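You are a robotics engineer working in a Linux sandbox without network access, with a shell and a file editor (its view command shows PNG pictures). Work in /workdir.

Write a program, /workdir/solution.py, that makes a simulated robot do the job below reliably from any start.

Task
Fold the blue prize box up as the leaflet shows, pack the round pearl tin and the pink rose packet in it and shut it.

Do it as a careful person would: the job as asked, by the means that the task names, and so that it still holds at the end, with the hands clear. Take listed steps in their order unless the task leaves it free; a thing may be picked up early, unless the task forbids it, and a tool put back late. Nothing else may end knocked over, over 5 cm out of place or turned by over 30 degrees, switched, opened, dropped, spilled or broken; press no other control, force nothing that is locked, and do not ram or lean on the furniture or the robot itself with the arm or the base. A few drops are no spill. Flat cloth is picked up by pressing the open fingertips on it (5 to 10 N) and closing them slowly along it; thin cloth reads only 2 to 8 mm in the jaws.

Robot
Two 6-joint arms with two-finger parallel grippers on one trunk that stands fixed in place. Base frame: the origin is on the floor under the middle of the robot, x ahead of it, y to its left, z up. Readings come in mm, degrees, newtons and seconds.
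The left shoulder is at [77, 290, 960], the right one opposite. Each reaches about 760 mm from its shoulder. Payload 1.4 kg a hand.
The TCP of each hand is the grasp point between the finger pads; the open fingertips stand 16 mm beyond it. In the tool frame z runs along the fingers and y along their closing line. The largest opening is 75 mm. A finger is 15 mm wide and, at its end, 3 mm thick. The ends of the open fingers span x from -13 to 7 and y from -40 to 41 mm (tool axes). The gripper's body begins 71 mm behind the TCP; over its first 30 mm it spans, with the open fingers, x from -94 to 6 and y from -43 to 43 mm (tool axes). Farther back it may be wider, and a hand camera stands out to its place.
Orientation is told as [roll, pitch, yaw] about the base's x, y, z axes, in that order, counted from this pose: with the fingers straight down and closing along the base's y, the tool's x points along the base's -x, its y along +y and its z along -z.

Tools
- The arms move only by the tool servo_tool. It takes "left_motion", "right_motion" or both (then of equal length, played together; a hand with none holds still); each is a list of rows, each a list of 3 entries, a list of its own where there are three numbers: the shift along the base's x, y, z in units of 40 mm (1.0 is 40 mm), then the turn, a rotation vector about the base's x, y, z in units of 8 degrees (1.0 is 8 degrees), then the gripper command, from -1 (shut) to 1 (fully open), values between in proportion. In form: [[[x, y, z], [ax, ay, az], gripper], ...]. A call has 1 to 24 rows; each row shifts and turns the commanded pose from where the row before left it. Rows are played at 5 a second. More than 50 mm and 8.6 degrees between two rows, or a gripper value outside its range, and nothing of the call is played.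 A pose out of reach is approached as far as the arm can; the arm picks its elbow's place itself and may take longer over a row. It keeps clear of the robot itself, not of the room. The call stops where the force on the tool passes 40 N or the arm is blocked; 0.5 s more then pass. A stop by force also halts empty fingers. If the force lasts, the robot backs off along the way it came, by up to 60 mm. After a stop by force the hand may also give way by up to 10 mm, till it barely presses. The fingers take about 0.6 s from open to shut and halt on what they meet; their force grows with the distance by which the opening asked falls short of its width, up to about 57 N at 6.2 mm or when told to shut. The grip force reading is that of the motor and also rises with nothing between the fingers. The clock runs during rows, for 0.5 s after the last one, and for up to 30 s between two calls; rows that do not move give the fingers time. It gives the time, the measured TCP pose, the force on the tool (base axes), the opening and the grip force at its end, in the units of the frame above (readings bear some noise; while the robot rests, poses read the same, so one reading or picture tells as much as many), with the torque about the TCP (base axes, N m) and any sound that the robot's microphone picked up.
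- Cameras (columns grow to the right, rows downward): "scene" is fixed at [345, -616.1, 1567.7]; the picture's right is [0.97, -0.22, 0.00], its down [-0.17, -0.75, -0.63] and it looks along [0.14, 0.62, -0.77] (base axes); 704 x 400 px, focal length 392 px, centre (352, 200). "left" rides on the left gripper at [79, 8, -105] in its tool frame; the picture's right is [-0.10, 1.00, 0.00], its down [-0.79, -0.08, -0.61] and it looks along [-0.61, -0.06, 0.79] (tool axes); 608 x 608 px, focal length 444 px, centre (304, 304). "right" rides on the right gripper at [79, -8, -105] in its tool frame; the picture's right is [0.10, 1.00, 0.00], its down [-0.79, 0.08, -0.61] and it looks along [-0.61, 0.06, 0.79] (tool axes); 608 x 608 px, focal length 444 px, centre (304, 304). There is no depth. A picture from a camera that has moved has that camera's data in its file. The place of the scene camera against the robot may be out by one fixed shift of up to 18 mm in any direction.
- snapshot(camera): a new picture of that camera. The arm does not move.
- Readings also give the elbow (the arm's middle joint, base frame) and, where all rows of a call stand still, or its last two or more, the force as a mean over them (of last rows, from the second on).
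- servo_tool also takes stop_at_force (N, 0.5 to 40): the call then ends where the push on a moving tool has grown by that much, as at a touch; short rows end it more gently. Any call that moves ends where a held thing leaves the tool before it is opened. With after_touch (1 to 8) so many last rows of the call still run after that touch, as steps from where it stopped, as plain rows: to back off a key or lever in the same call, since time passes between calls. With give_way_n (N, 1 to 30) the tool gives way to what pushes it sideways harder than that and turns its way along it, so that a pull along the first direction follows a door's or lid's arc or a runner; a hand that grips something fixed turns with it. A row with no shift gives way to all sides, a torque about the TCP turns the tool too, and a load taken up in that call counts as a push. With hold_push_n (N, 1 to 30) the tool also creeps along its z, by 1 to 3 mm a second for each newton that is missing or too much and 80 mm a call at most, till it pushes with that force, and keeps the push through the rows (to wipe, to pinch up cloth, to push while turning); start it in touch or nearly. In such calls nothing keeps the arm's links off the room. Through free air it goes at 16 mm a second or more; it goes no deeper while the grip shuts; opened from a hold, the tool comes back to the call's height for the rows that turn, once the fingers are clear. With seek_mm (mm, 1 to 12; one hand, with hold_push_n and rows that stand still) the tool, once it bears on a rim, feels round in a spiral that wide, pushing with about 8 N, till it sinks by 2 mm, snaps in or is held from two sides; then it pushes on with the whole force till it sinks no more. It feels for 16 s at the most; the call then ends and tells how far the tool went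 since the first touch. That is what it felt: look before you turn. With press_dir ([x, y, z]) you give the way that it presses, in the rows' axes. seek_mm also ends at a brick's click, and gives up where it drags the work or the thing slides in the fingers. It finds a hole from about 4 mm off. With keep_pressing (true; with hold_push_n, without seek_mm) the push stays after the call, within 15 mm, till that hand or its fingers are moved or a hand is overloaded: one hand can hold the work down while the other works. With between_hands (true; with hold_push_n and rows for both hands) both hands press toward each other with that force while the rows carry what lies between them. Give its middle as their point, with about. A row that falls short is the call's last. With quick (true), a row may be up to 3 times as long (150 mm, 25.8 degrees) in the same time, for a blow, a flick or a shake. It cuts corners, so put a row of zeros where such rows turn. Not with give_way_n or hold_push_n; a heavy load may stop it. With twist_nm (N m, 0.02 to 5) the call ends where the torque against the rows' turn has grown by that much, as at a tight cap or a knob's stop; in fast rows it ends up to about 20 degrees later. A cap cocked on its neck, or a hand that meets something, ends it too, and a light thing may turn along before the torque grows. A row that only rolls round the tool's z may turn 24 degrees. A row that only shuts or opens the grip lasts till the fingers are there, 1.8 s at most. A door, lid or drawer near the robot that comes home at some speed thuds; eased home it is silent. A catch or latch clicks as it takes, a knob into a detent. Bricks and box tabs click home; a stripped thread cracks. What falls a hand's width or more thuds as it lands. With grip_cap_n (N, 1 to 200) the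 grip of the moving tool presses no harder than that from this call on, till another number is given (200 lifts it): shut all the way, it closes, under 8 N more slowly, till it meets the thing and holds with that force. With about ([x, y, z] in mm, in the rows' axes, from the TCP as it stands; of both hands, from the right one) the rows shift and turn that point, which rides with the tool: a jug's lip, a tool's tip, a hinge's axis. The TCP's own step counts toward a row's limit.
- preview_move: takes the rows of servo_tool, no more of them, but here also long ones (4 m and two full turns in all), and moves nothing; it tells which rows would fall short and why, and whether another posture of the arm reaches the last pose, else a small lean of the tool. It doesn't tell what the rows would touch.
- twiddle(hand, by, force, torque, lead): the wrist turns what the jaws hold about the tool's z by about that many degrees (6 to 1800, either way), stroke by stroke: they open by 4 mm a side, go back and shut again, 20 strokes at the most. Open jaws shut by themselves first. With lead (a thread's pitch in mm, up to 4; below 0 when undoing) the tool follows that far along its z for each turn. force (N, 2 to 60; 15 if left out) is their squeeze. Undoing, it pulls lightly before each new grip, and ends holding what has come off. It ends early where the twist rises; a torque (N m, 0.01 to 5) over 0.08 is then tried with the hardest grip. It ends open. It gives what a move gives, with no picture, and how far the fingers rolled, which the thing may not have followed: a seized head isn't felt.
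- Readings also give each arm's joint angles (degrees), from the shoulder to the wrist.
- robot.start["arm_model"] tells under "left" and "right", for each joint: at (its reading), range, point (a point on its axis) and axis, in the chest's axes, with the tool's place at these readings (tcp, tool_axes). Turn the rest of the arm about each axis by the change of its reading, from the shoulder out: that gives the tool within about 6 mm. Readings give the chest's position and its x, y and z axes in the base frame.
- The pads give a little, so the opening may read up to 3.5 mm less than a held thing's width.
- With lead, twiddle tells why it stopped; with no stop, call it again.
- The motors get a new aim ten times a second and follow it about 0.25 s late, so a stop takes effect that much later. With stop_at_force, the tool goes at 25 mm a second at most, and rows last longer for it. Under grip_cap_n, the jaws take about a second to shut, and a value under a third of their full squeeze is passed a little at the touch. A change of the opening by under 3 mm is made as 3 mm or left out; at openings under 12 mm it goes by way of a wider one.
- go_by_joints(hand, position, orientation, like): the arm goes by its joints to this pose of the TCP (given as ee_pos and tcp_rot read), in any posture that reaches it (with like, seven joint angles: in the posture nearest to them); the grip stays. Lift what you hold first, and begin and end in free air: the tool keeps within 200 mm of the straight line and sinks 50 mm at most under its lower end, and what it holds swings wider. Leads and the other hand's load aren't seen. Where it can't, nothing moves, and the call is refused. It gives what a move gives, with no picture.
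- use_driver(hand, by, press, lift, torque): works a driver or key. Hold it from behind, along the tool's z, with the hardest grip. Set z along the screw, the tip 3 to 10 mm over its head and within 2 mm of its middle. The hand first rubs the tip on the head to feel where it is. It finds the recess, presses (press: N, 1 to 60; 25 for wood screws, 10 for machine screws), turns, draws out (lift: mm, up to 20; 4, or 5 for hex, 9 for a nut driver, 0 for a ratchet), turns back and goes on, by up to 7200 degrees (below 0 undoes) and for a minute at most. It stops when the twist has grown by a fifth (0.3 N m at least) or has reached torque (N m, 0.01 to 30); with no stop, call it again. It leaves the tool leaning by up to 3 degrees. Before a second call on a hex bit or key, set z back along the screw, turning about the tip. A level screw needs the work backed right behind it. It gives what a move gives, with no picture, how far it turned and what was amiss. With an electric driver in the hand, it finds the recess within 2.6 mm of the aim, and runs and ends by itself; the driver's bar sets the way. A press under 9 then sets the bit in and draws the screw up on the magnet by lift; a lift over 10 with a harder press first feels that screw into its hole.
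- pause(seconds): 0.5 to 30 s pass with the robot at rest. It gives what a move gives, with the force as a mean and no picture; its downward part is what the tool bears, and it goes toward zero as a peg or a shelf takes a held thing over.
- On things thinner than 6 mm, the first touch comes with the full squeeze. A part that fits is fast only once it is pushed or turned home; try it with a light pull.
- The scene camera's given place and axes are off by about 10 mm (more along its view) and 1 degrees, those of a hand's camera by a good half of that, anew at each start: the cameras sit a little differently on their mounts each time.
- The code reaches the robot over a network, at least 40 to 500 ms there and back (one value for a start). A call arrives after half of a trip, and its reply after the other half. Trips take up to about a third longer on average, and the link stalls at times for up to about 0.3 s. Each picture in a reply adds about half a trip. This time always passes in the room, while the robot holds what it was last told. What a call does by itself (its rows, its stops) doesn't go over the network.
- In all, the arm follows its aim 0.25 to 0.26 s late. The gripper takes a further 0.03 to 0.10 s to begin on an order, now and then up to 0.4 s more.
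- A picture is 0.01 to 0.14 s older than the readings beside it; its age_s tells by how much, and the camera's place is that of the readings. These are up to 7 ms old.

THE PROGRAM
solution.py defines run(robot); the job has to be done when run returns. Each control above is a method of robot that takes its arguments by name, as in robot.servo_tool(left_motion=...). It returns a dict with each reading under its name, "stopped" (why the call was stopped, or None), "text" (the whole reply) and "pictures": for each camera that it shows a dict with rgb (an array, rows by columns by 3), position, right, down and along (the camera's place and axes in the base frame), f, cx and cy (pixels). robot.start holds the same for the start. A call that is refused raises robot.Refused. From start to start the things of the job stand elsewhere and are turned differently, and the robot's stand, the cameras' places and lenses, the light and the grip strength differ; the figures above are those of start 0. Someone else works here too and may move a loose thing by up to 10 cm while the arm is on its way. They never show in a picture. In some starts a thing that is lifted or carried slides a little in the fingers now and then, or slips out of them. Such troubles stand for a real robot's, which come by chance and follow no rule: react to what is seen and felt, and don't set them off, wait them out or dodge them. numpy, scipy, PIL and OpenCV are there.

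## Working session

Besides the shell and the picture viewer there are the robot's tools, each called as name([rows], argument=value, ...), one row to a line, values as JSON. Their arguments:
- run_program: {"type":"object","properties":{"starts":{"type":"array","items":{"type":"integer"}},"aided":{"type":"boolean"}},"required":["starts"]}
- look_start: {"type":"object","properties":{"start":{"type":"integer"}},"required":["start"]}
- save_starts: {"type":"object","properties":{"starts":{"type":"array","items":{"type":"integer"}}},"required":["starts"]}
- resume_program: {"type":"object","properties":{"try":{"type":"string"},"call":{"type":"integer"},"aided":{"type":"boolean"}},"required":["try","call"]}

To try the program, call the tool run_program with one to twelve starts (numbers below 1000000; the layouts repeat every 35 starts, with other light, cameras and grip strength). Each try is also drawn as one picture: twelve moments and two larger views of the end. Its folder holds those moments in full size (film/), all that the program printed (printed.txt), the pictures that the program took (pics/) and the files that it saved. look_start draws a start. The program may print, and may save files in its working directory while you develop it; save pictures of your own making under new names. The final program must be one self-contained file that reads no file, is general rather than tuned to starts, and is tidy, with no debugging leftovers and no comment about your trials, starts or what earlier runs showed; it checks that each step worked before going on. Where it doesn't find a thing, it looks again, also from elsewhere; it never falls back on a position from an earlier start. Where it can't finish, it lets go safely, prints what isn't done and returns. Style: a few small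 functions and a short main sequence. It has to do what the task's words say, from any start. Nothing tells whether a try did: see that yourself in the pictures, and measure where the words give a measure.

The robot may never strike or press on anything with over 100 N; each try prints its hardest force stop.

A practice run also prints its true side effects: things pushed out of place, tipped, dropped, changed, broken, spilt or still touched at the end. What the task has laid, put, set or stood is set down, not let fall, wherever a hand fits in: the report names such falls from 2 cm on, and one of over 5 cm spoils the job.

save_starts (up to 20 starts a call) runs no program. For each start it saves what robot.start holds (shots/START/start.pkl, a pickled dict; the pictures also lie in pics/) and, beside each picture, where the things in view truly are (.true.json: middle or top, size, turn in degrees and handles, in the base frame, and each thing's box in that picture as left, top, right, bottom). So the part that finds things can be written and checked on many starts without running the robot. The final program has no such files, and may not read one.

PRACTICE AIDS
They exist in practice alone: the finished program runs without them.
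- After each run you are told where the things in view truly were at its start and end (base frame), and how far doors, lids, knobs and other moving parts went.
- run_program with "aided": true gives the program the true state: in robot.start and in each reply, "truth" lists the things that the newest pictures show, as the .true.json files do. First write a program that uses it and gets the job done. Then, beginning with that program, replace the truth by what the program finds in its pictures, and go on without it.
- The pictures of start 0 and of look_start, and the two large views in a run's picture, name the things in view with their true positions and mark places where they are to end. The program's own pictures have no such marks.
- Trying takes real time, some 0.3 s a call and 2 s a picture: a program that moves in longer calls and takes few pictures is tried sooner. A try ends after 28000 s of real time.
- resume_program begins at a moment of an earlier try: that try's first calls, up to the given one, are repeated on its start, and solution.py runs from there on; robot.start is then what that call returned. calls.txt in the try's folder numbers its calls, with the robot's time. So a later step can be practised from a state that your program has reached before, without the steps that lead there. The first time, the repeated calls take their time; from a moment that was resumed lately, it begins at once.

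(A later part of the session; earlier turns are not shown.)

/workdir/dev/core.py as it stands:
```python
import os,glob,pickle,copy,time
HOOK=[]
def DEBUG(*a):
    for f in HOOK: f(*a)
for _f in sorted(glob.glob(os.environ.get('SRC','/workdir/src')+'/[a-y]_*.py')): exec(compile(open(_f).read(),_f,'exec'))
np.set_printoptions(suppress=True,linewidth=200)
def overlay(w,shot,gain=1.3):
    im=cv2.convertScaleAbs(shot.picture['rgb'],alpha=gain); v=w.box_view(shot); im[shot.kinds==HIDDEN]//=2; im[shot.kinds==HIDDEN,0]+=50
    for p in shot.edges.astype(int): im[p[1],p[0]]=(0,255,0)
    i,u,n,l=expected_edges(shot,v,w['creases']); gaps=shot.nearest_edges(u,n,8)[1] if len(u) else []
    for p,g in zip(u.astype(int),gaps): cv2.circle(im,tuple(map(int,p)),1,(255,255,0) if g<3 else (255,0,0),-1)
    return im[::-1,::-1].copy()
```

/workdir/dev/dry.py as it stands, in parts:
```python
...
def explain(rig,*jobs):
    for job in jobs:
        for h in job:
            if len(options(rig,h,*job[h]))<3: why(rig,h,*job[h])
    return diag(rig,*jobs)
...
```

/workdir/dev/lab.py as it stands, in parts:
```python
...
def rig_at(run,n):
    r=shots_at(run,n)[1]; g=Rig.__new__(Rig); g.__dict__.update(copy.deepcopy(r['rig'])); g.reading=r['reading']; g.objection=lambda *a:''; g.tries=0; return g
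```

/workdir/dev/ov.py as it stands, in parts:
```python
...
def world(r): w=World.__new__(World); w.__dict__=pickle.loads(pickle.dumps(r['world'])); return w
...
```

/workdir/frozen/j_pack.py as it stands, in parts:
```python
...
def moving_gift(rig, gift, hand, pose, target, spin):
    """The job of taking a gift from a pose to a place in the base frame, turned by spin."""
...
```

```bash
cd /workdir && cat dev/lab.py dev/dry.py; cat dev/freeze.sh
```

```text
from core import *
LOG=open('log.txt','w')
def log(*a): print(*[np.round(x,1) if isinstance(x,(np.ndarray,float)) else x for x in a],file=LOG,flush=True)
TN={'front':'front wall','rim':'wall top','inner':'inner wall','back':'back wall','lid':'lid','flap':'lid flap'}
SH={n:''.join(w[0] for w in n.split()).upper() if ' ' in n else n for n in NAMES}
RIG=[]
_init=Rig.__init__
def _i(s,robot): RIG[:]=[s]; _init(s,robot)
Rig.__init__=_i
def slim(r): return {k:v for k,v in r.items() if k not in('pictures','truth')}
class Spy:
    """wraps the robot: counts calls, keeps truth and pictures"""
    def __init__(s,robot): s.r=robot; s.start=robot.start; s.Refused=robot.Refused; s.n=0; s.T={}; s.note(robot.start); Spy.me=s; s.t0=time.time()
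    def note(s,r):
        for t in r.get('truth',[]): s.T[t['name']]=t
        s.seen={t['name'] for t in r.get('truth',[])}
    def __getattr__(s,name):
        def call(**k):
            r=getattr(s.r,name)(**k); s.n+=1; s.note(r); g=RIG[0]
            if name=='snapshot':
                with open('rec.pkl','ab') as f: pickle.dump(dict(cam=k['camera'],n=s.n,pic=r['pictures'][k['camera']],truth=dict(s.T),seen=s.seen,mirrored=isinstance(g.robot,Mirrored),rig={k:v for k,v in g.__dict__.items() if k not in('robot','reading')},reading=slim(g.reading)),f)
            elif name=='preview_move':
                if 'fall short' in r['text']: log('   ?',r['text'].replace(' hand would fall short','').replace('the arm would meet ','').split('; short')[0][:90])
            else:
                for h in HANDS:
                    F=np.linalg.norm(r[h+'_wrist_force'])
                    if F>30: log('   F',s.n,h,np.round(r[h+'_wrist_force']))
                extra=[l.replace('out of reach, approached as far as the arm can','OOR') for l in r['text'].split('\n') if not any(l.startswith(x) for x in('stops so far','time_s','left_','right_','chest','left joints','right joints'))]
                if extra: log('   !',s.n,extra)
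            return r
        return call
def true_angles(T,seen=None):
    mir=abs(T['blue prize box']['yaw'])<90; out={}
    for n in NAMES[1:]:
        t=TN.get(n) or n.replace('far','right' if mir else 'left').replace('near ','left ' if mir else 'right ').replace('wing','lid wing')
        t='blue prize box '+t
        if t in (seen if seen is not None else T): out[n]=T[t]['now']
    return out
def true_box(T):
    b=T['blue prize box']; mir=abs(b['yaw'])<90
    return vec(b['centre'][0],-b['centre'][1],-b['yaw']) if mir else vec(b['centre'][0],b['centre'][1],b['yaw']%360-180)
def true_item(T,k):
    m=-1 if abs(T['blue prize box']['yaw'])<90 else 1; t=T.get({'tin':'round pearl tin','packet':'pink rose packet'}[k])
    return vec(t['centre'][0],m*t['centre'][1],m*t['yaw']) if t else vec(0,0,0)*np.nan
LAST={}
def show(rig,hand=None,tag=''):
    spy=Spy.me; a=[spy.n,tag]
    for h in ([hand] if isinstance(hand,str) else hand or []):
        st=rig.state(h); a+=[h[0]+'(%.0f,%.0f,%.0f)'%tuple(st.tip)]+(['o',st.opening] if abs(st.opening-rig.aim[h].opening)>2 else [])
    if 'blue prize box' in spy.T:
        b=spy.T['blue prize box']; now={SH[k]:v for k,v in true_angles(spy.T).items()}; now.update(zip(('x','y','yaw'),true_box(spy.T)),tilt=b['tilt'])
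            if abs(v-(LAST.get(k,0) if hand else 0))>1.6: a.append(f'{k}={v:.0f}'); LAST[k]=v
    log(*a)
def rpy(R):
    z=-R[:,2]; return f"lean({np.degrees(np.arcsin(z[0])):.0f},{np.degrees(np.arcsin(z[1])):.0f}) yaw {np.degrees(np.arctan2(-R[1,0],-R[0,0])):.0f}"
def told(paths): log('plan',*[h[0]+' '+rpy(p[5].axes) for h,p in paths.items()]); return paths
VERB=[]
def hook(rig,kind,a,paths=None):
    spy=Spy.me; T=spy.T; aided='blue prize box' in T
    if kind=='step': log('==',spy.n,a,'t=%d'%RIG[0].reading['time_s'])
    elif kind=='look':
        w=a[1]; A=true_angles(T,spy.seen) if aided else {}; p=w.state[BOX_POSE]
        log('look',spy.n,'%.2f'%a[0],'(%.0f,%.0f,%.0f)'%tuple(p),'e(%.0f,%.0f,%.1f)'%tuple(p-true_box(T)) if aided else '',*[f'{SH[k]}={w.angle(k):.0f}'+(f'/{A[k]:.0f}' if k in A else '') for k in NAMES[1:] if abs(w.angle(k)-rig.world.angle(k))>2.5 or abs(w.angle(k)-A.get(k,w.angle(k)))>3])
    elif kind=='glance':
        old=rig.world; d=[rig.state(h).tip for h in HANDS]; rig.world=a[1]; d=[rig.state(h).tip-t for h,t in zip(HANDS,d)]; rig.world=old
        log(' glance',spy.n,'%.2f'%a[0],int(a[2]),*['(%.1f,%.1f,%.1f)'%tuple(x) for x in d])
    elif kind=='gift':
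        e=a[1]-true_item(T,a[0].split()[1]) if aided else vec(0,0,0); log('gift',spy.n,a[0].split()[1],'%.2f'%a[2],'(%.0f,%.0f,%.0f)'%tuple(a[1]),'e(%.0f,%.0f,%.0f)'%(*e[:2],(e[2]+90)%180-90))
    else: show(rig,[kind]+[h for h in paths if h!=kind],'. '+a)
HOOK.append(hook)
import core
_plan=core.plan
def plan(rig,*jobs):
    t=time.time(); P=_plan(rig,*jobs); log(' plan %.0fs'%(time.time()-t),*[h[0]+' '+rpy(p[5].axes)+' o%d'%p[5].opening for h,p in P.items()]); return P
core.plan=plan
def play(g,steps):
    try:
        for s in steps:
            s(g)
            if s is prepare: log('table',g.table.edge,g.table.ys[[0,-1]],g.table.ends.min())
        log('DONE')
    except Failed as e: log('FAILED',e)
    show(g); log('real %.0f s'%(time.time()-Spy.me.t0))
def rundir(run): return '/workdir/runs/'+run if os.path.isdir('/workdir/runs/'+run) else sorted(glob.glob('/workdir/runs/'+('' if run=='-' else run)+'*'))[-1]
def records(run):
    with open(rundir(run)+'/rec.pkl','rb') as f:
        while True:
            try: r=pickle.load(f)
            except EOFError: return
            if r.get('mirrored'): r['cam']=OTHER[r['cam']]; r['pic']=Mirrored.__new__(Mirrored).flipped('',r['pic'])
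            yield r
def resume(robot,run,n):
    """rebuilds the rig from the picture record of call n"""
    r=next(r for r in records(run) if r['n']==n); spy=Spy(robot); rig=Rig.__new__(Rig); rig.__dict__.update(r['rig']); RIG[:]=[rig]
    spy.T={**r['truth'],**spy.T}; rig.robot=Mirrored(spy) if r['mirrored'] else spy; rig.reading=r['reading']; spy.n=n
    return rig
def auto_resume(robot):
    """finds the record that fits robot.start among the points listed in dev/points.txt"""
    t=robot.start['time_s']; best=None
    for line in open('/workdir/dev/points.txt'):
        run,n=line.split(); r=next(r for r in records(run) if r['n']==int(n)); rd=r['reading']
        d=abs(rd['time_s']-t)+abs(rd['right_ee_pos' if r['mirrored'] else 'left_ee_pos'][2]-robot.start['left_ee_pos'][2])
        if best is None or d<best[0]: best=d,run,int(n)
    log('resume',*best); return resume(robot,*best[1:])
_resume=resume
def resume(*a):
    g=_resume(*a); g.world.__dict__.setdefault('locked',[]); g.__dict__.setdefault('heard',''); g.__dict__.setdefault('tries',0)
    pass
    return g
_look=core.look
def look(rig,changes=(),pose=PARKED):
    rig._changes=dict(changes); return _look(rig,changes,pose)
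core.look=look
def shots_at(run,n,C={}):
    by=C.get(run) or C.setdefault(run,{r['n']:r for r in records(run)}); q=by[n]['rig']; w=q['world']
    return [Shot(r['cam'],r['pic'],q['wood'][r['cam']],gripper_mask(r['pic'],w.tool_view(r['cam'],r['pic']),r['reading'][r['cam']+'_opening'])) for r in (by[m] for m in (n-1,n) if m in by)],by[n]
def rig_at(run,n):
    r=shots_at(run,n)[1]; g=Rig.__new__(Rig); g.__dict__.update(copy.deepcopy(r['rig'])); g.reading=r['reading']; g.objection=lambda *a:''; g.tries=0; return g
from lab import *
import lab,sys
lab.LOG=sys.stdout
START=pickle.load(open('/workdir/shots/15/start.pkl','rb'))
class Dummy: start=START
def dry(x,y,yaw,gap=None,**ang):
    g=Rig(Dummy()); w=g.world; w.state[w.part['box']]=(x,y,750,0,0,yaw); g.objection=lambda *p:''
    inv={v:k for k,v in SH.items()}
    for k,v in ang.items(): w.expect(inv[k],v,.3)
    for h in HANDS: g.aim[h]=lookout(h,*PARKED)
    if gap is not None:
        t=Table.__new__(Table); t.ys=np.arange(-440,440,4); t.ends=np.where(abs(t.ys+60)<260,x+139+gap,890); g.obstacles=t.obstacles()
    return g
def diag(rig,*jobs):
    out=[]
    for job in jobs:
        L=[options(rig,h,*job[h]) for h in job]; s=' '.join(f'{h[0]}:{len(l)}' for h,l in zip(job,L))
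        if len(L)==2 and all(L):
            C=sorted(product(*L),key=lambda c:c[0][0]+c[1][0])[:2500]; G=np.array([gap_between(c[0][2][::3],c[1][2][::3]) for c in C]); s+=f' maxgap {G.max():.0f}'
            for c,gp in zip(C,G):
                if gp>45: s+=f' cost {c[0][0]+c[1][0]:.1f} '+' | '.join(rpy(o[1][0].axes).replace('lean','').replace(' yaw ','') for o in c); break
        elif all(L): s+=' '+rpy(L[0][0][1][0].axes)
        out.append(s)
    return ' || '.join(out)
def cost(rig,jobs):
    C=[(sum(o[0] for o in c),c) for job in jobs for c in product(*[options(rig,h,*job[h]) for h in job])]
    for k,c in sorted(C,key=lambda c:c[0])[:6000]:
        if len(c)==1 or gap_between(c[0][2][::3],c[1][2][::3])>40: return round(k,1)
    return '--'
def why(rig,hand,route,choices,card,top=2):
    box=rig.world.box(); tree=cKDTree(np.r_[card@box[1].T+box[0],rig.obstacles]); R=[]
    for c,axes in choices:
        path=route(axes); aims=[a.placed(*box) for a in path+[above(path[0])]]; aims+=by_joints(hand,aims[-1],lookout(hand,*PARKED),9)[:5]; M={}
        def put(k,v,i): M[k]=min(M.get(k,(99,0)),(round(v),i))
        for i,a in enumerate(aims):
            q=aim_angles(hand,a); p=q+give_per_newton(hand,q)@a.push; b=arm_balls(hand,q,a.opening)
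            for j in range(6): put(f'q{j+1}',min(min(q[j],p[j])-JOINT_MIN[j],JOINT_MAX[j]-max(q[j],p[j])),i)
            put('body',body_gap(hand,b),i); put('card',2*np.min(tree.query(b[:,:3])[0]-b[:,3]),i); put('table',np.min((b[:,2]-b[:,3])[b[:,3]>11])-760,i)
            if a.push.any(): put('cbody',body_gap(hand,arm_balls(hand,p,a.opening))-6,i); put('lead',(MOST_LEAD-np.linalg.norm(joint_lines(hand,p)[2][0]+a.axes@TIP-a.tip))/2,i)
        R.append((sorted((v,k) for k,v in M.items())[:3],rpy(axes)))
    for r in sorted(R,reverse=True)[:top]: print('   ',hand,r[1],' '.join(f'{k}={v[0]}@{v[1]}' for v,k in r[0]))
def explain(rig,*jobs):
    for job in jobs:
        for h in job:
            if len(options(rig,h,*job[h]))<3: why(rig,h,*job[h])
    return diag(rig,*jobs)
UP=dict(FS=86,NS=86); EARS=dict(FS=89,NS=89,FFE=90,NFE=90,FBE=88,NBE=88); TRAY=dict(EARS,front=90,rim=81,inner=98); WINGS=dict(TRAY,FW=93,NW=93)
A={'tFhook':({},lambda w:side_tilt(w,'far')),'tFpry':({},lambda w:side_tilt(w,'far')),'tNpry':({},lambda w:side_tilt(w,'near')),'tN2':(dict(FS=11),lambda w:side_tilt(w,'near')),'tF2':(dict(NS=11),lambda w:side_tilt(w,'far')),
 'sF':(dict(FS=11),lambda w:side_fold(w,'far',None)),'sNhook':(dict(FS=86),lambda w:side_fold(w,'near',10)),'sN':(dict(FS=86,NS=11),lambda w:side_fold(w,'near',None)),
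 **{SH[e]:(UP,partial(ear_fold,ear=e)) for e in NAMES if 'ear' in e.split()},'roll':(EARS,front_roll)}
B={'tFW':(TRAY,lambda w:wing_tilt(w,'far')),'tNW':(TRAY,lambda w:wing_tilt(w,'near')),'FW':(dict(TRAY,FW=14),lambda w:wing_fold(w,'far',None)),'NWhook':(dict(TRAY,FW=93),lambda w:wing_fold(w,'near',10)),'NW':(dict(TRAY,FW=93,NW=14),lambda w:wing_fold(w,'near',None)),
 'tB':(WINGS,back_tilt),'flap':(dict(WINGS,back=14),flap_fold),'back':(dict(WINGS,back=14,flap=70),back_fold),'shut':(dict(WINGS,back=44,lid=13,flap=70),lid_shut)}
#!/bin/bash
# freeze.sh [stub]: solution.py = logging stub on a frozen copy of src
cd /workdir; rm -rf frozen; cp -r src frozen
(echo "import os; os.environ['SRC']='/workdir/frozen'"; cat ${1:-dev/stub.py}) > solution.py
```

```bash
cd /workdir && cat src/e_rig.py; tail -30 runs/096_start46/log.txt | grep '?' | cut -c1-250; tail -5 runs/096_start46/calls.txt | cut -c1-200
```

```text
# ---------------------------------------------------------------- moving

class Aim:
    """Where a hand's fingertips are to be, how wide apart, what force they are to exert, and in how many rows.
    Along way, the force is adjusted until they get there. Along feel, they find out where the card truly is."""

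    def __init__(self, tip, axes, opening=0.0, push=(0, 0, 0), rows=1, way=None, feel=None):
        self.tip, self.axes, self.opening, self.push = np.array(tip, float), axes, opening, np.array(push, float)
        self.rows, self.way, self.feel = rows, way, feel

    def towards(self, other, share):
        return Aim(self.tip + share * (other.tip - self.tip),
                   turn(share * turn_vector(other.axes @ self.axes.T)) @ self.axes,
                   self.opening + share * (other.opening - self.opening), self.push + share * (other.push - self.push))

    def placed(self, origin, frame):
        return Aim(origin + frame @ self.tip, frame @ self.axes, self.opening, frame @ self.push, self.rows)

    def but(self, shift=0, **changes):
        return Aim(**{**vars(self), "tip": self.tip + shift, "rows": 1, "way": None, "feel": None, **changes})


def row_moves(poses):
    return np.array([((b[0] - a[0]) / 40, turn_vector(b[1] @ a[1].T) / 8) for a, b in zip(poses, poses[1:])])


def row(shift, spin, opening):
    return [shift.tolist(), spin.tolist(), float(opening / 37.5 - 1)]


def swap_sides(text):
    return re.sub("left|right", lambda word: OTHER[word[0]], text)


class Mirrored:
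    """The robot as seen in a mirror, so that a box whose lid lies to the left is folded like any other."""
    FLIP = vec(1, -1, 1)

    def __init__(self, robot):
        self.robot, self.start, self.Refused = robot, self.flipped("", robot.start), robot.Refused

    def flipped(self, name, value):
        if isinstance(value, dict):
            return {swap_sides(key): value["rgb"].shape[1] - part if key == "cx" else self.flipped(key, part)
                    for key, part in value.items()} | ({"right": -self.FLIP * value["right"]} if "rgb" in value else {})
        if name.endswith(("_ee_pos", "position", "down", "along")):
            return (self.FLIP * value).tolist()
        if name.endswith(("_tcp_rot", "orientation")):
            return (-self.FLIP * value).tolist()
        if name.endswith("_motion"):
            return [[(self.FLIP * shift).tolist(), (-self.FLIP * spin).tolist(), grip] for shift, spin, grip in value]
        return value[:, ::-1] if name == "rgb" else swap_sides(value) if isinstance(value, str) else value

    def __getattr__(self, tool):
        return lambda **arguments: self.flipped("", getattr(self.robot, tool)(**self.flipped("", arguments)))


class Rig:
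    """The robot, moved by the true places of its fingertips."""

    def __init__(self, robot):
        self.robot, self.reading, self.world = robot, robot.start, World()
        self.command, self.aim, self.lead, self.wood, self.obstacles = {}, {}, {}, {}, np.zeros((1, 3))
        self.table, self.place, self.gifts, self.heard, self.tries = None, None, {}, "", 0
        for hand in HANDS:
            self.settle(hand, 75)

    def settle(self, hand, opening):
        """Takes the place where a hand has come to rest as its aim."""
        position, axes = self.world.true_pose(hand, *self.read(hand))
        self.command[hand], self.lead[hand] = self.read(hand), np.zeros(6)
        self.aim[hand] = Aim(position + axes @ TIP, axes, opening)

    def stay(self, hand):
        """Sends a hand to where it is, so that its commanded pose is known again."""
        self.settle(hand, self.aim[hand].opening)
        with suppress(self.robot.Refused):
            self.robot.go_by_joints(hand=hand, position=self.reading[hand + "_ee_pos"],
                                    orientation=self.reading[hand + "_tcp_rot"])

    def read(self, hand):
        return np.array(self.reading[hand + "_ee_pos"]), tool_axes(*self.reading[hand + "_tcp_rot"])

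    def in_box(self, aim):
        origin, frame = self.world.box()
        return aim.placed(-frame.T @ origin, frame.T)

    def state(self, hand):
        """Where a hand truly is in the box's frame, with its force as the give of its joints tells it."""
        angles = joint_angles(hand, *self.read(hand))[0]
        give = joint_angles(hand, *self.command[hand])[0] - angles - self.lead[hand]
        position, axes = self.world.true_pose(hand, *joint_lines(hand, angles - FLEX * give)[2])
        push = np.linalg.lstsq(give_per_newton(hand, angles) / STICKING[:, None], (1 + FLEX) * give / STICKING,
                               rcond=None)[0]
        return self.in_box(Aim(position + axes @ TIP, axes, self.reading[hand + "_opening"], push))

    def angles_for(self, hand, aim):
        return joint_angles(hand, *self.world.read_pose(hand, aim.tip - aim.axes @ TIP, aim.axes))[0]

    def steps(self, paths, pace, rest):
        """Each hand's path cut into one aim a row, in the base frame."""
        steps = {hand: [self.aim[hand]] for hand in paths}
        for stage in zip(*paths.values()):
            legs = [(steps[hand][-1], aim.placed(*self.world.box())) for hand, aim in zip(paths, stage)]
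            count = int(max(max(np.linalg.norm(b.tip - a.tip) / pace, np.linalg.norm(b.push - a.push) / 4, b.rows - 1,
                                np.linalg.norm(turn_vector(b.axes @ a.axes.T)) / 6) for a, b in legs)) + 1
            for hand, (a, b) in zip(paths, legs):
                steps[hand] += [a.towards(b, (k + 1) / count) for k in range(count)]
        return {hand: aims + aims[-1:] * rest for hand, aims in steps.items()}

    def commands(self, hand, aims):
        """The poses to command so that the soft, sticking joints bring the hand to these aims."""
        angles, poses = [self.angles_for(hand, aim) for aim in aims], [self.command[hand]]
        for aim, before, now in zip(aims[1:], angles, angles[1:]):
            self.lead[hand] = np.clip(self.lead[hand] + 2 * (now - before), -STICKING, STICKING)
            poses.append(joint_lines(hand, now + self.lead[hand] + give_per_newton(hand, now) @ aim.push)[2])
        return poses

    def move(self, paths, pace=30, rest=0, **options):
        """Takes each given hand through its list of aims, pace mm a row; tells whether they went all the way."""
        steps, rows = self.steps(paths, pace, rest), {hand: [] for hand in paths}
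        poses = {hand: self.commands(hand, aims) for hand, aims in steps.items()}
        moves = {hand: row_moves(way) for hand, way in poses.items()}
        parts = np.max([np.linalg.norm(way, axis=2) / (1.2, 1.05) for way in moves.values()], axis=(0, 2)) // 1 + 1
        for hand in paths:
            for (shift, spin), aim, count in zip(moves[hand], steps[hand][1:], parts.astype(int)):
                rows[hand] += [row(shift / count, spin / count, aim.opening)] * count
        for hand in paths:
            self.aim[hand] = steps[hand][-1]
        return all(self.play({hand: rows[hand][first:first + 24] for hand in rows}, **options)
                   for first in range(0, len(rows[hand]), 24))

    def play(self, rows, **options):
        """One call of the servo tool, keeping track of the commanded poses; tells whether all rows were played."""
        self.reading = self.robot.servo_tool(**{hand + "_motion": rows[hand] for hand in rows}, **options)
        self.heard += "".join(re.findall("heard:(.*)", self.reading["text"]))
        cut_short = self.reading["stopped"] or "out of reach" in self.reading["text"]
        for hand in rows:
            for shift, spin, _ in rows[hand]:
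                position, axes = self.command[hand]
                self.command[hand] = position + 40 * vec(*shift), turn(8 * vec(*spin)) @ axes
            if cut_short:
                self.stay(hand)
        return not cut_short

    def objection(self, paths, margin):
        """Why the robot would not take the hands through these aims, if they came nearer it and each other by a margin."""
        motions = {}
        for hand, path in paths.items():
            aims = [path[k].placed(*self.world.box()) for k in np.unique(np.linspace(0, len(path) - 1, 24, dtype=int))]
            poses = [self.command[hand]]
            for aim in aims:
                angles = self.angles_for(hand, aim.but(-margin * vec(0.7, HANDS[hand], 0) * aim.push.any()))
                poses.append(joint_lines(hand, angles + give_per_newton(hand, angles) @ aim.push)[2])
            motions[hand + "_motion"] = [row(*move, aim.opening) for move, aim in zip(row_moves(poses), aims)]
        lines = self.robot.preview_move(**motions)["text"].splitlines()
        return " ".join(line for line in lines if "fall short" in line)

    def go(self, hand, *aims, **options):
        return self.move({hand: aims}, **options)

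    def shot(self, hand, calibrate=False):
        picture, opening = self.robot.snapshot(camera=hand)["pictures"][hand], self.reading[hand + "_opening"]
        if hand not in self.world.mounts:
            self.world.mounts[hand], self.wood[hand] = camera_mount(self.robot.start, hand), wood_tint(picture)
        if calibrate:
            self.world.see_fingers(hand, picture, 75)
        return Shot(hand, picture, self.wood[hand], gripper_mask(picture, self.world.tool_view(hand, picture), opening))


368 702.3 s servo_tool
369 704.4 s servo_tool
370 708.4 s servo_tool
371 708.5 s snapshot
372 708.8 s snapshot
```

```bash
cd /workdir/dev && python - <<'EOF'
from dry import *
g=rig_at('096_start46',372)
print(g.gifts, g.world['box'], g.table.ys[[0,-1]], g.table.edge)
gift='pearl tin'
origin,frame=g.world.box()
targets=[(*(origin + frame @ vec(x, y, 0))[:2],) for x,y in IN_BOX[gift]]
pose=g.gifts[gift]
for t in targets[:2]:
    for spin in (0,40,-40):
        job=moving_gift(g,gift,'left',pose,t,spin)
        print(t,spin,explain(g,job))
EOF
sed -n 1,150p ../src/h_look.py
```

```text
{'pearl tin': array([559.        , 268.66666667,   0.        ]), 'rose packet': array([ 626.66666667, -493.33333333,   10.        ])} [436.96927651  78.16843822 749.98164735  -0.05439326   0.15551416  -0.62471536] [-612  316] 334
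    left lean(-19,-32) yaw 37 card=-5@3 q4=19@19 q3=29@19
    left lean(-9,-9) yaw -43 card=-5@1 q3=16@20 q4=18@19
(np.float64(479.2391707725029), np.float64(102.70895547054945)) 0 l:0
    left lean(-28,-21) yaw 37 card=-6@24 q4=0@19 q6=4@14
    left lean(-24,-12) yaw -3 card=-10@23 q4=11@19 q3=18@19
(np.float64(479.2391707725029), np.float64(102.70895547054945)) 40 l:0
    left lean(-19,-32) yaw 37 card=-5@3 q4=30@25 table=36@3
    left lean(-9,-9) yaw -43 card=-5@1 q3=16@20 q4=21@20
(np.float64(479.2391707725029), np.float64(102.70895547054945)) -40 l:0
    left lean(-19,-32) yaw 37 card=-5@3 q4=25@19 q6=34@14
    left lean(-9,-9) yaw -43 card=-5@1 q3=16@20 q4=21@20
(np.float64(395.24447201986015), np.float64(103.6249256866308)) 0 l:0
    left lean(-9,-9) yaw -43 card=-5@1 q3=16@20 q4=18@19
    left lean(-10,-25) yaw 37 card=-6@24 q4=2@19 q6=3@14
(np.float64(395.24447201986015), np.float64(103.6249256866308)) 40 l:0
    left lean(-19,-32) yaw 37 card=-5@3 q4=30@25 table=36@3
    left lean(-23,-27) yaw 37 card=-6@24 q4=34@25 table=35@3
(np.float64(395.24447201986015), np.float64(103.6249256866308)) -40 l:0
# ---------------------------------------------------------------- looking

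HIGH_LOOKOUTS = (290, 330, 230, 0, -4, -5), (350, 270, 270, 0, -24, 0), PARKED
LOW_LOOKOUTS = (400, 150, 150, -10, 0, -40), (400, 110, 110, -25, 0, 10), (340, 140, 90, 0, -10, -80)
SPARE_LOOKOUTS = (330, 170, 260, 0, -15, -35), (450, 300, 230, 0, -22, -80)
OVER_FRONT = 330, 135, 200, 0, -10, 0
OUTWARDS = 370, 330, 260, 0, -12, 27
WIDE_SCALES = 45, 30, 20, 14, 10, 7, 5, 3, 2, 1, 1


def shots_from(rig, pose, calibrate=False):
    park(rig, pose)
    return [rig.shot(hand, calibrate) for hand in HANDS]


def share_seen(expected, seen):
    return (seen.sum() + 20) / (expected.sum() + 40)


def first_guess(world, pairs):
    """How well the flat box fits these pairs of shots, and the fitted world."""
    guesses = []
    for first, yaw in product(range(len(pairs)), (0, 180)):
        guess = deepcopy(world)
        guess.reset(BOX_POSE, (420, 0, yaw), 0)
        guess.search_box(sum(pairs, []), (180, 320))
        lengths = [guess.fit(pair, WIDE_SCALES) for pair in reversed(pairs[first:] + pairs[:first])]
        guesses.append((share_seen(*np.sum(lengths, axis=0)), guess))
        if guesses[-1][0] > 0.9:
            break
    return max(guesses, key=lambda guess: guess[0])


def survey(rig):
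    """Finds the flat box, and from it how the arms and cameras are out of true. Gives the shots taken."""
    lookouts = HIGH_LOOKOUTS
    for least in (0.85, 0.85, 0.75, 0.7):
        pairs = [shots_from(rig, pose, calibrate=True) for pose in lookouts]
        share, world = first_guess(rig.world, pairs)
        DEBUG(None, 'step', 'survey %.2f' % share)
        if share < least:
            lookouts = HIGH_LOOKOUTS + LOW_LOOKOUTS[:1]
        elif world["box"][5] > 90:
            rig.robot, rig.world = Mirrored(rig.robot), World()
        else:
            rig.world = world
            return sum(pairs + [look(rig, pose=pose) for pose in LOW_LOOKOUTS], [])
    raise Failed("the flat box is not to be seen")


def recognise(world, shots, changes):
    """How well the box fits shots taken after a step that was to bring creases to these angles, and the fitted
    world. The step may have come off wholly, partly or not at all, and the box may be somewhere else."""
    guesses = []
    for moved, done in product((False, True), (1, 0, 0.65, 0.3) if changes else [1]):
        guess = deepcopy(world)
        guess.loosen(6)
        for crease, angle in changes.items():
            way = angle - world.angle(crease)
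            guess.expect(crease, angle - (1 - done) * way, 4 + 0.1 * abs(way))
        if moved:
            guess.search_box(shots, (140, 140))
        lengths = np.array(guess.fit(shots))
        changed = [NAMES.index(crease) for crease in changes or NAMES]
        guesses.append(((share_seen(*lengths) + share_seen(*lengths[:, changed])) / 2, guess))
        if guesses[-1][0] > 0.85:
            break
    return max(guesses, key=lambda guess: guess[0])


def look(rig, changes=(), pose=PARKED):
    """Brings the estimate of the box up to date, from elsewhere if need be. Gives the shots taken."""
    for place in (pose, *SPARE_LOOKOUTS):
        shots = shots_from(rig, place)
        share, world = recognise(rig.world, shots, dict(changes))
        DEBUG(rig, 'look', (share, world))
        if share > 0.65:
            rig.world = world
            return shots
    raise Failed("the box is not to be made out")


def still_there(rig, hands):
    """Whether the hands that hover over the box see it where it was."""
    world = deepcopy(rig.world)
    world.loosen(0.5)
    expected, seen = world.fit([rig.shot(hand) for hand in hands], (12, 8, 5, 3, 2, 1, 1))
    DEBUG(rig, 'glance', (share_seen(expected, seen), world, expected.sum()))
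    if share_seen(expected, seen) > 0.7:
        rig.world = world
    return share_seen(expected, seen) > 0.46 - 0.05 * rig.tries or expected.sum() < 300


class Table:
    """The clear part of the table: its near edge, and for each y how far it reaches till the leaflet or its end."""

    def __init__(self, world, shots):
        xs, ys = np.arange(100, 900, 4), np.arange(-800, 800, 4)
        cells, votes = grid(xs, ys, [TABLE]), np.zeros((len(xs) * len(ys), HIDDEN + 1))
        for shot in shots:
            view = world.camera(shot)[0]
            nearness = np.linalg.norm(cells - view.position, axis=1) ** -4
            votes[range(len(cells)), shot.kind_at(view.pixels(cells))] += nearness
        votes[:, HIDDEN] = 1200.0 ** -4
        origin, frame = world.box()
        card = np.uint8(panel_at((cells - origin) @ frame) >= 0).reshape(len(xs), -1)
        kinds = np.where(cv2.dilate(card, np.ones((5, 5))), HIDDEN, np.argmax(votes, axis=1).reshape(card.shape))
        wood = np.select([kinds == WOOD, np.isin(kinds, (BLUE, PALE))], [1, -1])
        near = np.argmin(np.cumsum(wood[xs < 420][:, np.abs(ys) < 250].sum(axis=1)))
        across = np.cumsum(np.sum(((wood > 0) + card)[near:near + 130], axis=0) - 45.0)
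        own = slice(np.argmin(across[ys < 0]) + 1, np.sum(ys < 0) + np.argmax(across[ys >= 0]))
        blocked = cv2.morphologyEx(np.uint8(wood[near + 40:, own] < 0), cv2.MORPH_OPEN, np.ones((17, 17)))
        blocked[-1] = 1
        self.edge, self.ys, self.ends = xs[near] + 2, ys[own], xs[near + 40 + np.argmax(blocked, axis=0)]

    def room(self, points, slack=0):
        """How far points lie from the leaflet and from the table's sides, which are given some slack."""
        return np.min([np.interp(points[..., 1], self.ys, self.ends) - points[..., 0],
                       points[..., 1] - self.ys[0] + slack, self.ys[-1] - points[..., 1] + slack], axis=0)

    def obstacles(self):
        """Points on the leaflet, which leans back, and on whatever may stand beside the table."""
        slope = [(end + 0.7 * height, y, TABLE + height) for y, end in zip(self.ys[::2], self.ends[::2])
                 for height in range(0, 270, 8)]
        return np.r_[slope, grid(range(200, 900, 15), self.ys[[0, -1]] + (-10, 10), TABLE + np.arange(0, 210, 15))]


class Gift:
    """How a thing to be packed looks: points, with what each kind of surface is worth there.
    The set named contrast tells it from its surroundings, the one named solid places it exactly."""
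    HEIGHT = 20

    def __init__(self, outline, colours, yaws):
        self.outline, self.yaws, self.radius = outline, np.array(yaws), np.linalg.norm(outline, axis=1).max()
        on = [self.ring(size, 0, level) for size, level in ((0.92, 0), (0.92, 1), (0.5, 1))]
        beside = [self.ring(1, gap, level) for gap, level in ((5, 0), (5, 1), (20, 0.5))]
        self.contrast = np.concatenate(on + beside), np.repeat([colours, -vec(*colours)], 3 * len(outline), axis=0)
        points = np.concatenate([self.ring(area ** 0.5, 0, k % 3 != 1) for k, area in enumerate(np.linspace(1, 0.1, 18))])
        self.solid = points, np.tile(colours, (len(points), 1))

    def ring(self, size, gap, level):
        return np.insert(self.outline * size + unit(self.outline) * gap, 2, level * self.HEIGHT, axis=1)


ROUND = np.array([25 * turn(Z * angle)[:2, 0] for angle in range(0, 360, 30)])
OBLONG = np.array([spot for spot in grid(np.linspace(-45, 45, 5), (-22.5, 0, 22.5)) if spot[1] or abs(spot[0]) == 45])
GIFTS = {"pearl tin": Gift(ROUND, (-1, -1, -1, 1, 0), [0]),
         "rose packet": Gift(OBLONG, (-1, -1, 1, 0.5, 0), range(-90, 90, 30))}
```

```bash
cd /workdir && sed -n 12,24p runs/096_start46/log.txt | cut -c1-400; sed -n 33,42p runs/096_start46/calls.txt | cut -c1-200; ls runs/096_start46 runs/096_start46/film | head -40
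```

```text
gift 28 tin 0.72 (559,269,0) e(-7,15,38)
look 32 0.98 (505,-161,-5) e(3,10,0.7)
== 32 moving the box t=57
 plan 5s l lean(-15,19) yaw 33 o0 r lean(-0,-20) yaw -90 o0
 glance 37 0.98 2318 (0.5,1.3,-0.0) (1.3,1.3,-0.6)
   ! 38 ['stopped in row 11 (right hand): the force on the tool passed its limit at 40 N (the readings are from after the stop); the commanded pose is now the measured one']
40 . lag (-101,108) (-74,106) l(-60,165,7) r(-55,-172,8) x=468 y=-111 yaw=-4
40 . lag (-101,108) (-74,106) l(-60,165,7) r(-55,-172,8)
40 . lag (-101,108) (-74,106) l(-60,165,7) r(-55,-172,8)
look 45 0.98 (470,-101,-3) e(2,10,1.4)
== 45 moving the box t=83
 plan 4s l lean(-0,20) yaw 58 o0 r lean(-0,-20) yaw -90 o0
 glance 50 0.98 2316 (0.3,0.4,0.1) (0.1,0.9,-0.1)
33 59.8 s preview_move
34 65.3 s servo_tool
35 67.7 s servo_tool
36 67.8 s snapshot
37 68.0 s snapshot
38 71.0 s servo_tool
39 71.8 s go_by_joints
40 72.6 s go_by_joints
41 74.7 s servo_tool
42 80.7 s servo_tool
runs/096_start46:
calls.txt
film
film.png
log.txt
pics
printed.txt
rec.pkl
solution.py

runs/096_start46/film:
00_0s.png
01_24s.png
02_65s.png
03_92s.png
04_119s.png
05_170s.png
06_216s.png
07_303s.png
08_383s.png
09_478s.png
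10_667s.png
11_709s.png
```

```bash
cd /workdir && bash dev/S 096_start56 'far back ear'; grep -n 'FBE' runs/096_start56/log.txt | sed 's/ x([^)]*)//' | cut -c1-170 | tail -42
```

```text
== 122 folding the far back ear t=207
 plan 1s r lean(-0,-15) yaw -59 o0 l lean(7,30) yaw -85 o40
4 m(-0,-6,2) d(-2,-2,0.1) r(83,-105,34) l(91,48,16) FFE=86 FBE=31 x=358
5 m(-2,-1,0) d(-3,-2,-0.4) r(64,-100,37) l(91,47,16) FBE=59 y=14
6 m(-1,-1,2) d(-4,-2,-0.4) r(51,-85,36) l(90,47,16) FBE=87
7 m(-6,-3,-3) d(-4,-4,-0.6) r(55,-61,41) l(90,45,17) FBE=121
8 m(-3,4,-0) d(-3,-2,-0.2) r(66,-45,37) l(90,48,16) FBE=147
9 m(-1,2,1) d(-3,-2,-0.2) r(65,-44,36) l(90,47,16)
10 m(-1,3,2) d(-3,-3,-0.2) r(52,-53,61) l(91,47,16) FBE=89
look 139 0.90 (354,17,-1) e(-4,4,0.3) FFE=85/80 FBE=86/85 NFE=0/-6 NBE=0/-6
37:58 . 11 m(-10,-1,-5) r(54,-39,29) l(1,20,6) FS=136 FFE=-4 FBE=-4
39:60 . 11 m(-9,-1,-5) r(54,-39,29) l(1,21,7) FFE=-6 FBE=-6
40:62 . 12 m(-9,-2,-4) r(53,-38,28) l(1,21,6) FS=139 FFE=-10 FBE=-10 FW=1
42:64 . 12 m(-9,-1,-4) r(53,-39,28) l(1,21,6) FFE=-12 FBE=-12
43:65 . 14 m(-3,-0,-1) r(75,-40,58) l(1,21,6) FS=84 FFE=-1 FBE=-1
84:128 . 4 m(-0,-6,2) d(-2,-2,0.1) r(83,-105,34) l(91,48,16) o 2.1 FFE=86 FBE=31 x=358
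85:129 . 5 m(-2,-1,0) d(-3,-2,-0.4) r(64,-100,37) l(91,47,16) o 2.1 FBE=59 y=14
86:130 . 6 m(-1,-1,2) d(-4,-2,-0.4) r(51,-85,36) l(90,47,16) o 2.1 FBE=87
87:131 . 7 m(-6,-3,-3) d(-4,-4,-0.6) r(55,-61,41) l(90,45,17) o 2.1 FBE=121
88:132 . 8 m(-3,4,-0) d(-3,-2,-0.2) r(66,-45,37) l(90,48,16) o 2.1 FBE=147
90:134 . 10 m(-1,3,2) d(-3,-3,-0.2) r(52,-53,61) l(91,47,16) o 2.1 FBE=89
91:look 139 0.90 (354,17,-1) e(-4,4,0.3) FFE=85/80 FBE=86/85 NFE=0/-6 NBE=0/-6
95:144 . 4 m(4,6,-2) d(0,-3,-1.0) l(-96,106,37) r(-94,-52,17) o 2.1 FFE=80 FBE=85 NS=82 NFE=33 y=10
143:205 . 16 m(4,0,11) d(0,-8,-0.2) l(-4,68,29) r(91,-43,18) front=88 rim=96 inner=53 FBE=72 NS=90 NFE=90 NBE=90 x=354 y=9 yaw=2
145:208 . 16 m(9,-6,14) d(0,-8,-0.2) l(-8,74,25) r(92,-42,21) FBE=68 x=347 y=13
149:214 . 19 m(6,-23,2) d(-2,-9,2.1) l(-10,80,22) o 25.2 r(91,-40,22) o 2.1 inner=55 FBE=25 x=349 y=20
154:218 . 25 m(9,-20,7) d(6,-6,-1.1) l(-2,94,7) r(97,-43,22) o 2.1 FS=89 FBE=16 x=357 y=24 yaw=-4 tilt=0
155:219 . 26 m(2,-14,4) d(5,-4,-1.0) l(4,90,11) r(96,-41,22) o 2.1 inner=98 FBE=19 tilt=2
156:look 223 0.86 (353,24,-4) e(-6,5,0.3) front=90/90 rim=81/81 inner=98/98 FS=90 FFE=90/90 FBE=86/41 NS=90/89 NBE=90/90
158:look 226 0.88 (354,23,-4) e(-5,4,0.2) FBE=86/41
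162:231 . lag (4,-1) l(0,136,20) o 8.7 rim=81 FBE=41 x=372 y=76 yaw=-1 tilt=0
260:399  front=90 rim=80 inner=100 back=-2 lid=10 FS=88 FFE=90 FBE=42 FW=101 NS=90 NFE=90 NBE=89 NW=95 x=361 y=69
```

```bash
cd /workdir && bash dev/S 096_start56 'rolling'; cat src/g_fold.py
```

```text
== 184 rolling the front wall t=321
 plan 4s l lean(-20,28) yaw 10 o0 r lean(6,-40) yaw 83 o40
5 m(5,-2,3) d(-1,-4,-0.2) l(-6,177,2) r(92,-40,27) FS=80 x=350 y=7 tilt=3
6 m(7,3,2) d(-2,-9,-0.4) l(-8,169,6) r(91,-45,20) front=6 rim=4 inner=3 y=0 tilt=1
7 m(8,2,5) d(0,-10,0.7) l(-10,167,10) r(94,-44,19) FS=82 yaw=0
8 m(7,1,5) d(-0,-9,0.7) l(-9,155,37) r(94,-43,19) front=14 rim=15 inner=14
9 m(6,6,3) d(0,-9,0.7) l(-7,128,63) r(95,-43,19) front=26 rim=36
10 m(-8,7,-2) d(1,-8,0.3) l(8,104,89) r(95,-43,19) front=54 rim=27 inner=7 FS=85 FFE=84 x=352 tilt=3
11 m(-11,7,-5) d(1,-7,-0.1) l(13,84,97) r(95,-43,19) front=69 FS=83 FFE=86 y=2 tilt=1
12 m(-8,8,-5) d(2,-8,-0.0) l(10,89,82) r(94,-43,19) front=81 rim=25 inner=6 FS=89 FFE=89
13 m(-7,6,-1) d(1,-8,0.0) l(8,75,76) r(93,-43,18) front=90 NFE=93
14 m(-5,3,-3) d(2,-8,-0.0) l(8,67,63) r(94,-43,19) rim=39 inner=12 NFE=95
15 m(-5,2,2) d(0,-8,-0.2) l(5,66,51) r(92,-43,18) rim=60 NFE=98 yaw=-2
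   ! 203 ['stopped in row 8 (left hand): the held thing left the tool
16 m(4,0,11) d(0,-8,-0.2) l(-4,68,29) r(91,-43,18) front=88 rim=96 inner=53 FBE=72 NS=90 NFE=90 NBE=90 x=354 y=9 yaw=2
   ! 206 ['stopped in row 4 (left hand): the held thing left the tool
16 m(9,-6,14) d(0,-8,-0.2) l(-8,74,25) r(92,-42,21) FBE=68 x=347 y=13
   ! 209 ['stopped in row 4 (left hand): the held thing left the tool
16 m(11,-7,15) d(0,-8,-0.2) l(-10,75,24) r(92,-42,21) y=15
   ! 212 ['stopped in row 4 (left hand): the held thing left the tool
19 m(6,-23,2) d(-2,-9,2.1) l(-10,80,22) o 25.2 r(91,-40,22) inner=55 FBE=25 x=349 y=20
19 m(14,-13,13) d(0,-8,1.7) l(-15,71,12) r(93,-41,22) rim=87
20 m(16,-13,9) d(1,-7,0.9) l(-16,80,11) r(94,-40,22) front=90 rim=89 inner=70 FS=90 yaw=0
22 m(13,-15,3) d(2,-7,0.4) l(-12,87,17) o 10.2 r(94,-42,22) rim=79 inner=101 x=352 tilt=4
   ! 218 ['heard: click, click']
25 m(9,-20,7) d(6,-6,-1.1) l(-2,94,7) r(97,-43,22) FS=89 FBE=16 x=357 y=24 yaw=-4 tilt=0
26 m(2,-14,4) d(5,-4,-1.0) l(4,90,11) r(96,-41,22) inner=98 FBE=19 tilt=2
look 223 0.86 (353,24,-4) e(-6,5,0.3) front=90/90 rim=81/81 inner=98/98 FS=90 FFE=90/90 FBE=86/41 NS=90/89 NBE=90/90
# ---------------------------------------------------------------- folding

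SIDEWAYS = (0, 10, -10, 20, -20, 30, -30)
ROLES = (("left", "right"), ("right", "left"))


def finger_ribs(axes, ahead, opening):
    """The long edges of the shut fingers, or of the hindmost open finger's pad: lower ends and slants."""
    faces = [(-np.sign(axes[:, 1] @ ahead) * opening / 2, 0)] if opening else [(-2.2, -0.22), (2.2, 0.22)]
    ribs = np.array([((x, y, 0), (dx, dy, -1)) for (x, dx), (y, dy) in product([(4.5, 0), (-4.5, -1)], faces)]) @ axes.T
    return ribs[:, 0], ribs[:, 1] / np.maximum(ribs[:, 1, 2:], 0.1)


def leaning_on(axes, edge, depth, ahead, opening=0):
    """Where the fingertips are when they touch an edge ahead of them and reach depth mm below it."""
    ends, slants = finger_ribs(axes, ahead, opening)
    level = np.min(ends[:, 2]) + depth
    return edge - ahead * np.max((ends + slants * np.maximum(level - ends[:, 2:], 0)) @ ahead) - Z * level


def pressing(spot, hand, push):
    """The route and stances of a hand that holds the card down."""
    def route(axes):
        return [Aim((*spot, CARD + 3), axes), Aim((*spot, CARD), axes, push=push)]
    return route, stances(-HANDS[hand] * Y, (20, 0, 10, 30, 40), (0, 15, -15, 30, -30), range(0, 360, 30))


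def rocking(spot, hand, push):
    """The route and stances of a hand that lowers the raised lid onto the other's finger, then holds it down."""
    press, choices = pressing(spot, hand, push)

    def route(axes):
        near, pressed = press(axes)
        return [near.but(65 * Z)] * 3 + [near.but(9 * Z, rows=6), pressed.but(push=push, rows=6)]
    return route, choices


def clamping(spot, hand, push, lean=8):
    """The route and stances of a hand that holds a side wall, which leans outwards."""
    def route(axes):
        place = Aim((*spot, 20), axes, 40)
        return [place, place.but(opening=0, rows=5), place.but(opening=0, push=push)]
    inward = -np.sign(spot[0])
    return route, stances(inward * X, [lean], vec(20, 10, 30, 40) * -inward * HANDS[hand], (90, -90))


def sweeping(arc, depth=None, opening=0, rising=1.5, backs=(16, 8, 0, 24), inset=11):
    """The route and stances of a finger that takes a panel by its edge along an arc.
    With no depth to get under it, an edge that lies on the table is lifted by friction alone, in one go."""
    height, ahead = arc[0][0][2], unit((arc[0][2] - arc[0][1]) * (1, 1, 0))
    flat = depth is None and height < 5
    depth = np.clip(height - 3 * (not flat), 0, 11) if depth is None else depth
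    clearance, bearing = height - depth, -3 * Z * flat

    def route(axes):
        path, back = [], max(np.degrees(np.arcsin(axes[:, 2] @ ahead)), 0)
        for edge, out, fold_way, push, rows in arc:
            progress = np.clip((1 + out @ ahead) * rising, 0, 1)
            hand, gap = turn(np.cross(Z, ahead) * back * progress) @ axes, opening * np.interp(progress, (0.7, 1), (1, 0.4))
            by_face = leaning_on(hand, edge, depth, ahead, gap)
            by_end = leaning_on(hand, edge - inset * out, 0, ahead, gap)
            if by_face @ ahead < by_end @ ahead:
                path.append(Aim(by_face, hand, gap, push, rows, fold_way))
            else:
                path.append(Aim(by_end, hand, gap, 1.3 * push, rows, fold_way))
        if flat:
            path[:-1] = [aim.but(rows=aim.rows) for aim in path[:-1]]
        seat, end = path[0], path[-1].but(-15 * fold_way, push=0 * Z, rows=3)
        run_up = (9 + 3 * np.clip(depth - 12, 0, 12) * (inset > 11)) * ahead
        return [seat.but(8 * Z - 1.2 * run_up, push=0 * Z), seat.but(-run_up, push=bearing, rows=3),
                seat.but(push=seat.push + bearing, rows=4, feel=ahead)] + path[1:] + [end, end.but(20 * (Z - ahead), rows=2)]
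    if opening:
        least = np.degrees(np.arcsin(np.clip((CARD + 3 - clearance) / opening, -0.2, 1)))
        return route, stances(ahead, least + (vec(1, 0, 3) if flat else vec(5, 0, 12)), SIDEWAYS, (90, -90))
    choices = stances(ahead, backs, SIDEWAYS, (90, -90)) + stances(ahead, np.subtract(backs, 9), SIDEWAYS, [0])
    overhangs = [np.max(finger_ribs(axes, ahead, 0)[1] @ ahead) for _, axes in choices]
    return route, [(cost + 20 * max(overhang + 0.1, 0) ** 2, axes)
                   for (cost, axes), overhang in zip(choices, overhangs) if overhang < 0.27]


def swinging(arc, hand):
    """The route and stances of a finger that swings an upright ear round by its top edge."""
    def route(axes):
        path = []
        for edge, out, fold_way, push, rows in arc:
            tip = leaning_on(axes, edge, 14, unit(fold_way * (1, 1, 0))) + out * (axes @ vec(7, 0, 14) @ out)
            path.append(Aim(tip, axes, 0, push, rows, fold_way))
        return [path[0].but(-14 * path[0].way, push=0 * Z)] * 3 + path[1:] + [path[-1].but(25 * Z - 15 * fold_way, push=0 * Z)]
    return route, stances(-HANDS[hand] * Y, (15, 0, 30), (0, 15, -15), range(0, 360, 30))


def lifting(spot, hand, push):
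    """The route and stances of a hand that lifts the box's front a little by a side wall, then holds it down.
    It leaves the wall free while the rim comes down beside it."""
    clamp, choices = clamping(spot, hand, push)

    def route(axes):
        place, shut, pressed = clamp(axes)
        lifted, inward = shut.placed(15 * Z, turn(2.7 * X)).but(rows=3), -np.sign(spot[0])
        upright = pressed.but(2 * inward * X, axes=turn(6 * inward * Y) @ axes)
        regrip = [upright.but(opening=opening, push=0 * Z) for opening in (20, 0, 0)] + [upright]
        return [place, shut] + [lifted] * 3 + [shut.but(rows=4)] + [pressed] * 5 + [upright] * 3 + [upright.but(push=-Z / 2)] + regrip
    return route, choices


def straddling(axes, y, z, opening, lean, *more):
    """An aim for a hand astride the front wall, given by its inner fingertip and its outward lean."""
    tilt, back = turn(-lean * X), np.degrees(np.arcsin(-axes[1, 2]))
    return Aim(vec(0, y, z) + tilt @ Y * opening / 2, tilt @ turn(back * X) @ axes, opening, *more)


def tucking_in(axes):
    """Aims that fold rim and inner wall down, ease that over the floor, pinch it home and drag its tabs into their slots."""
    rim_down = 63, 46, 25, 30, (0, -2.5, -14)
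    return [straddling(axes, *step) for step in (
        (63.5, 62, 28, 38, (0, -2.1, -10), 7, -Z), (*rim_down, 8, -Z), (*rim_down, 3), (*rim_down, 3),
        (46, 29, 38, 14, (0, -4, -7), 5, -Z), (58, 19, 27, -5, (0, -3, -1), 4, -Z), (75, 22, 7, 5, (0, -2, 1), 5),
        (75, 20, 7, -7, (0, 0, -6), 6, Y), (73.5, 18, 7, -3, (0, 8, -7), 3), (73.5, 14, 11, -2, (0, 8, -9), 1),
        (73.5, 14, 11, -2, (0, 8, -9), 4, Y), (73.5, 15, 11, 0, (0, 0, -1), 4))]


def rolling(arc):
    """The route and stances of a hand that raises the front wall and rolls the inner wall over it."""
    def route(axes):
        path = sweeping(arc, 17, 0, 0.3)[0](axes)[:-2]
        return path[:1] * 2 + path + [straddling(axes, *step) for step in (
            (83, 84, 42, 20, (0, -3.2, 0), 5, -Y), (67, 82, 42, 20, (0, -4.5, -2), 4, -Y),
            (56, 72, 46, 30, (0, -3, -4), 4, -unit(Y + Z)))] + tucking_in(axes)
    return route, stances(-Y, (30, 22), SIDEWAYS[:5], (90, -90))


def rolling_again(arc):
    """The same for a front wall that has sprung open, with its creases bent."""
    def route(axes):
        path = [straddling(axes, *spot[1:], 28, 38, np.linalg.norm(push) * vec(0, -1, -0.7), rows, -Y)
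                for spot, _, _, push, rows in arc]
        return [path[0].but(22 * Y)] * 10 + path + tucking_in(axes)[1:]
    return route, stances(-Y, [30], SIDEWAYS[:5], (90, -90))


def spanning(arc):
    """The route and stances of an open hand with one finger on the lid and the other behind the back wall."""
    def route(axes):
        path = []
        for spot, out, fold_way, push, rows in arc:
            lean = turn(X * min(42, np.degrees(np.arccos(np.clip((spot[1] + 84) / 77, 0, 1)))))
            path.append(Aim(spot - lean @ Y * 39.5 + 1.5 * Z * (out[1] > 0.8), lean @ axes, 75, push, rows, fold_way))
        return ([path[0].but(vec(0, -45, 8), push=0 * Z), path[0].but(-25 * Y, push=0 * Z, rows=3)] + path
                + [path[-1].but(10 * Z, push=0 * Z, rows=3)])
    return route, stances(Y, [0], SIDEWAYS[:3], (90, -90))


def fold_job(world, roles, stroke, panel, spot, steps, held, hold, flat="floor", holding=pressing):
    """A job in which one hand moves a spot on a panel's edge while the other holds down the panel named flat.
    A step gives the crease angles, the force along the fold, the force into the edge and its number of rows."""
    shapes, arc = [with_angles(world["creases"], step[0]) for step in steps], []
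    for angles, (_, lift, press, rows) in zip(shapes, steps):
        edge, out, fold_way = on_panel(angles, panel, spot, flat)
        arc.append((edge, out, fold_way, lift * fold_way - press * out, rows))
    moving = [name for name, row in zip(NAMES, CARRIED_BY - CARRIED_BY[NAMES.index(flat)])
              if np.any(row * np.ptp(shapes, axis=0))]
    gripped = [] if holding in (pressing, rocking) else ["far side" if held[0] > 0 else "near side"]
    against = -0.7 * np.mean([step[3] for step in arc], axis=0) * (1, 1, 0)
    return {roles[0]: (*stroke(arc), raised_card(shapes[0], flat, moving)),
            roles[1]: (*holding(held, roles[1], against - hold * Z),
                       np.concatenate([raised_card(angles, flat, gripped) for angles in shapes]))}


def about(point, rotation_vector):
    """The shift and turn that make up a turn about a point."""
    frame = turn(rotation_vector)
    return point - frame @ point, frame


def handling(spot, moves, dwell=0, cost=0):
    """The route and stances of a hand that grips a wall of the tray and takes the box through these moves."""
    def route(axes):
        place = Aim((*spot, 22), axes, 45)
        shut = place.but(opening=0, rows=5)
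        path = [place, shut] + [shut.placed(*move) for move in moves]
        path[len(path) // 2].rows += dwell
        return path
    choices = stances(-Y if abs(spot[0]) > 80 else X, (15, 5, -5, -15, 27, 35, 42), [0], (0, 180))
    return route, [(cost + extra, axes) for extra, axes in choices]
```

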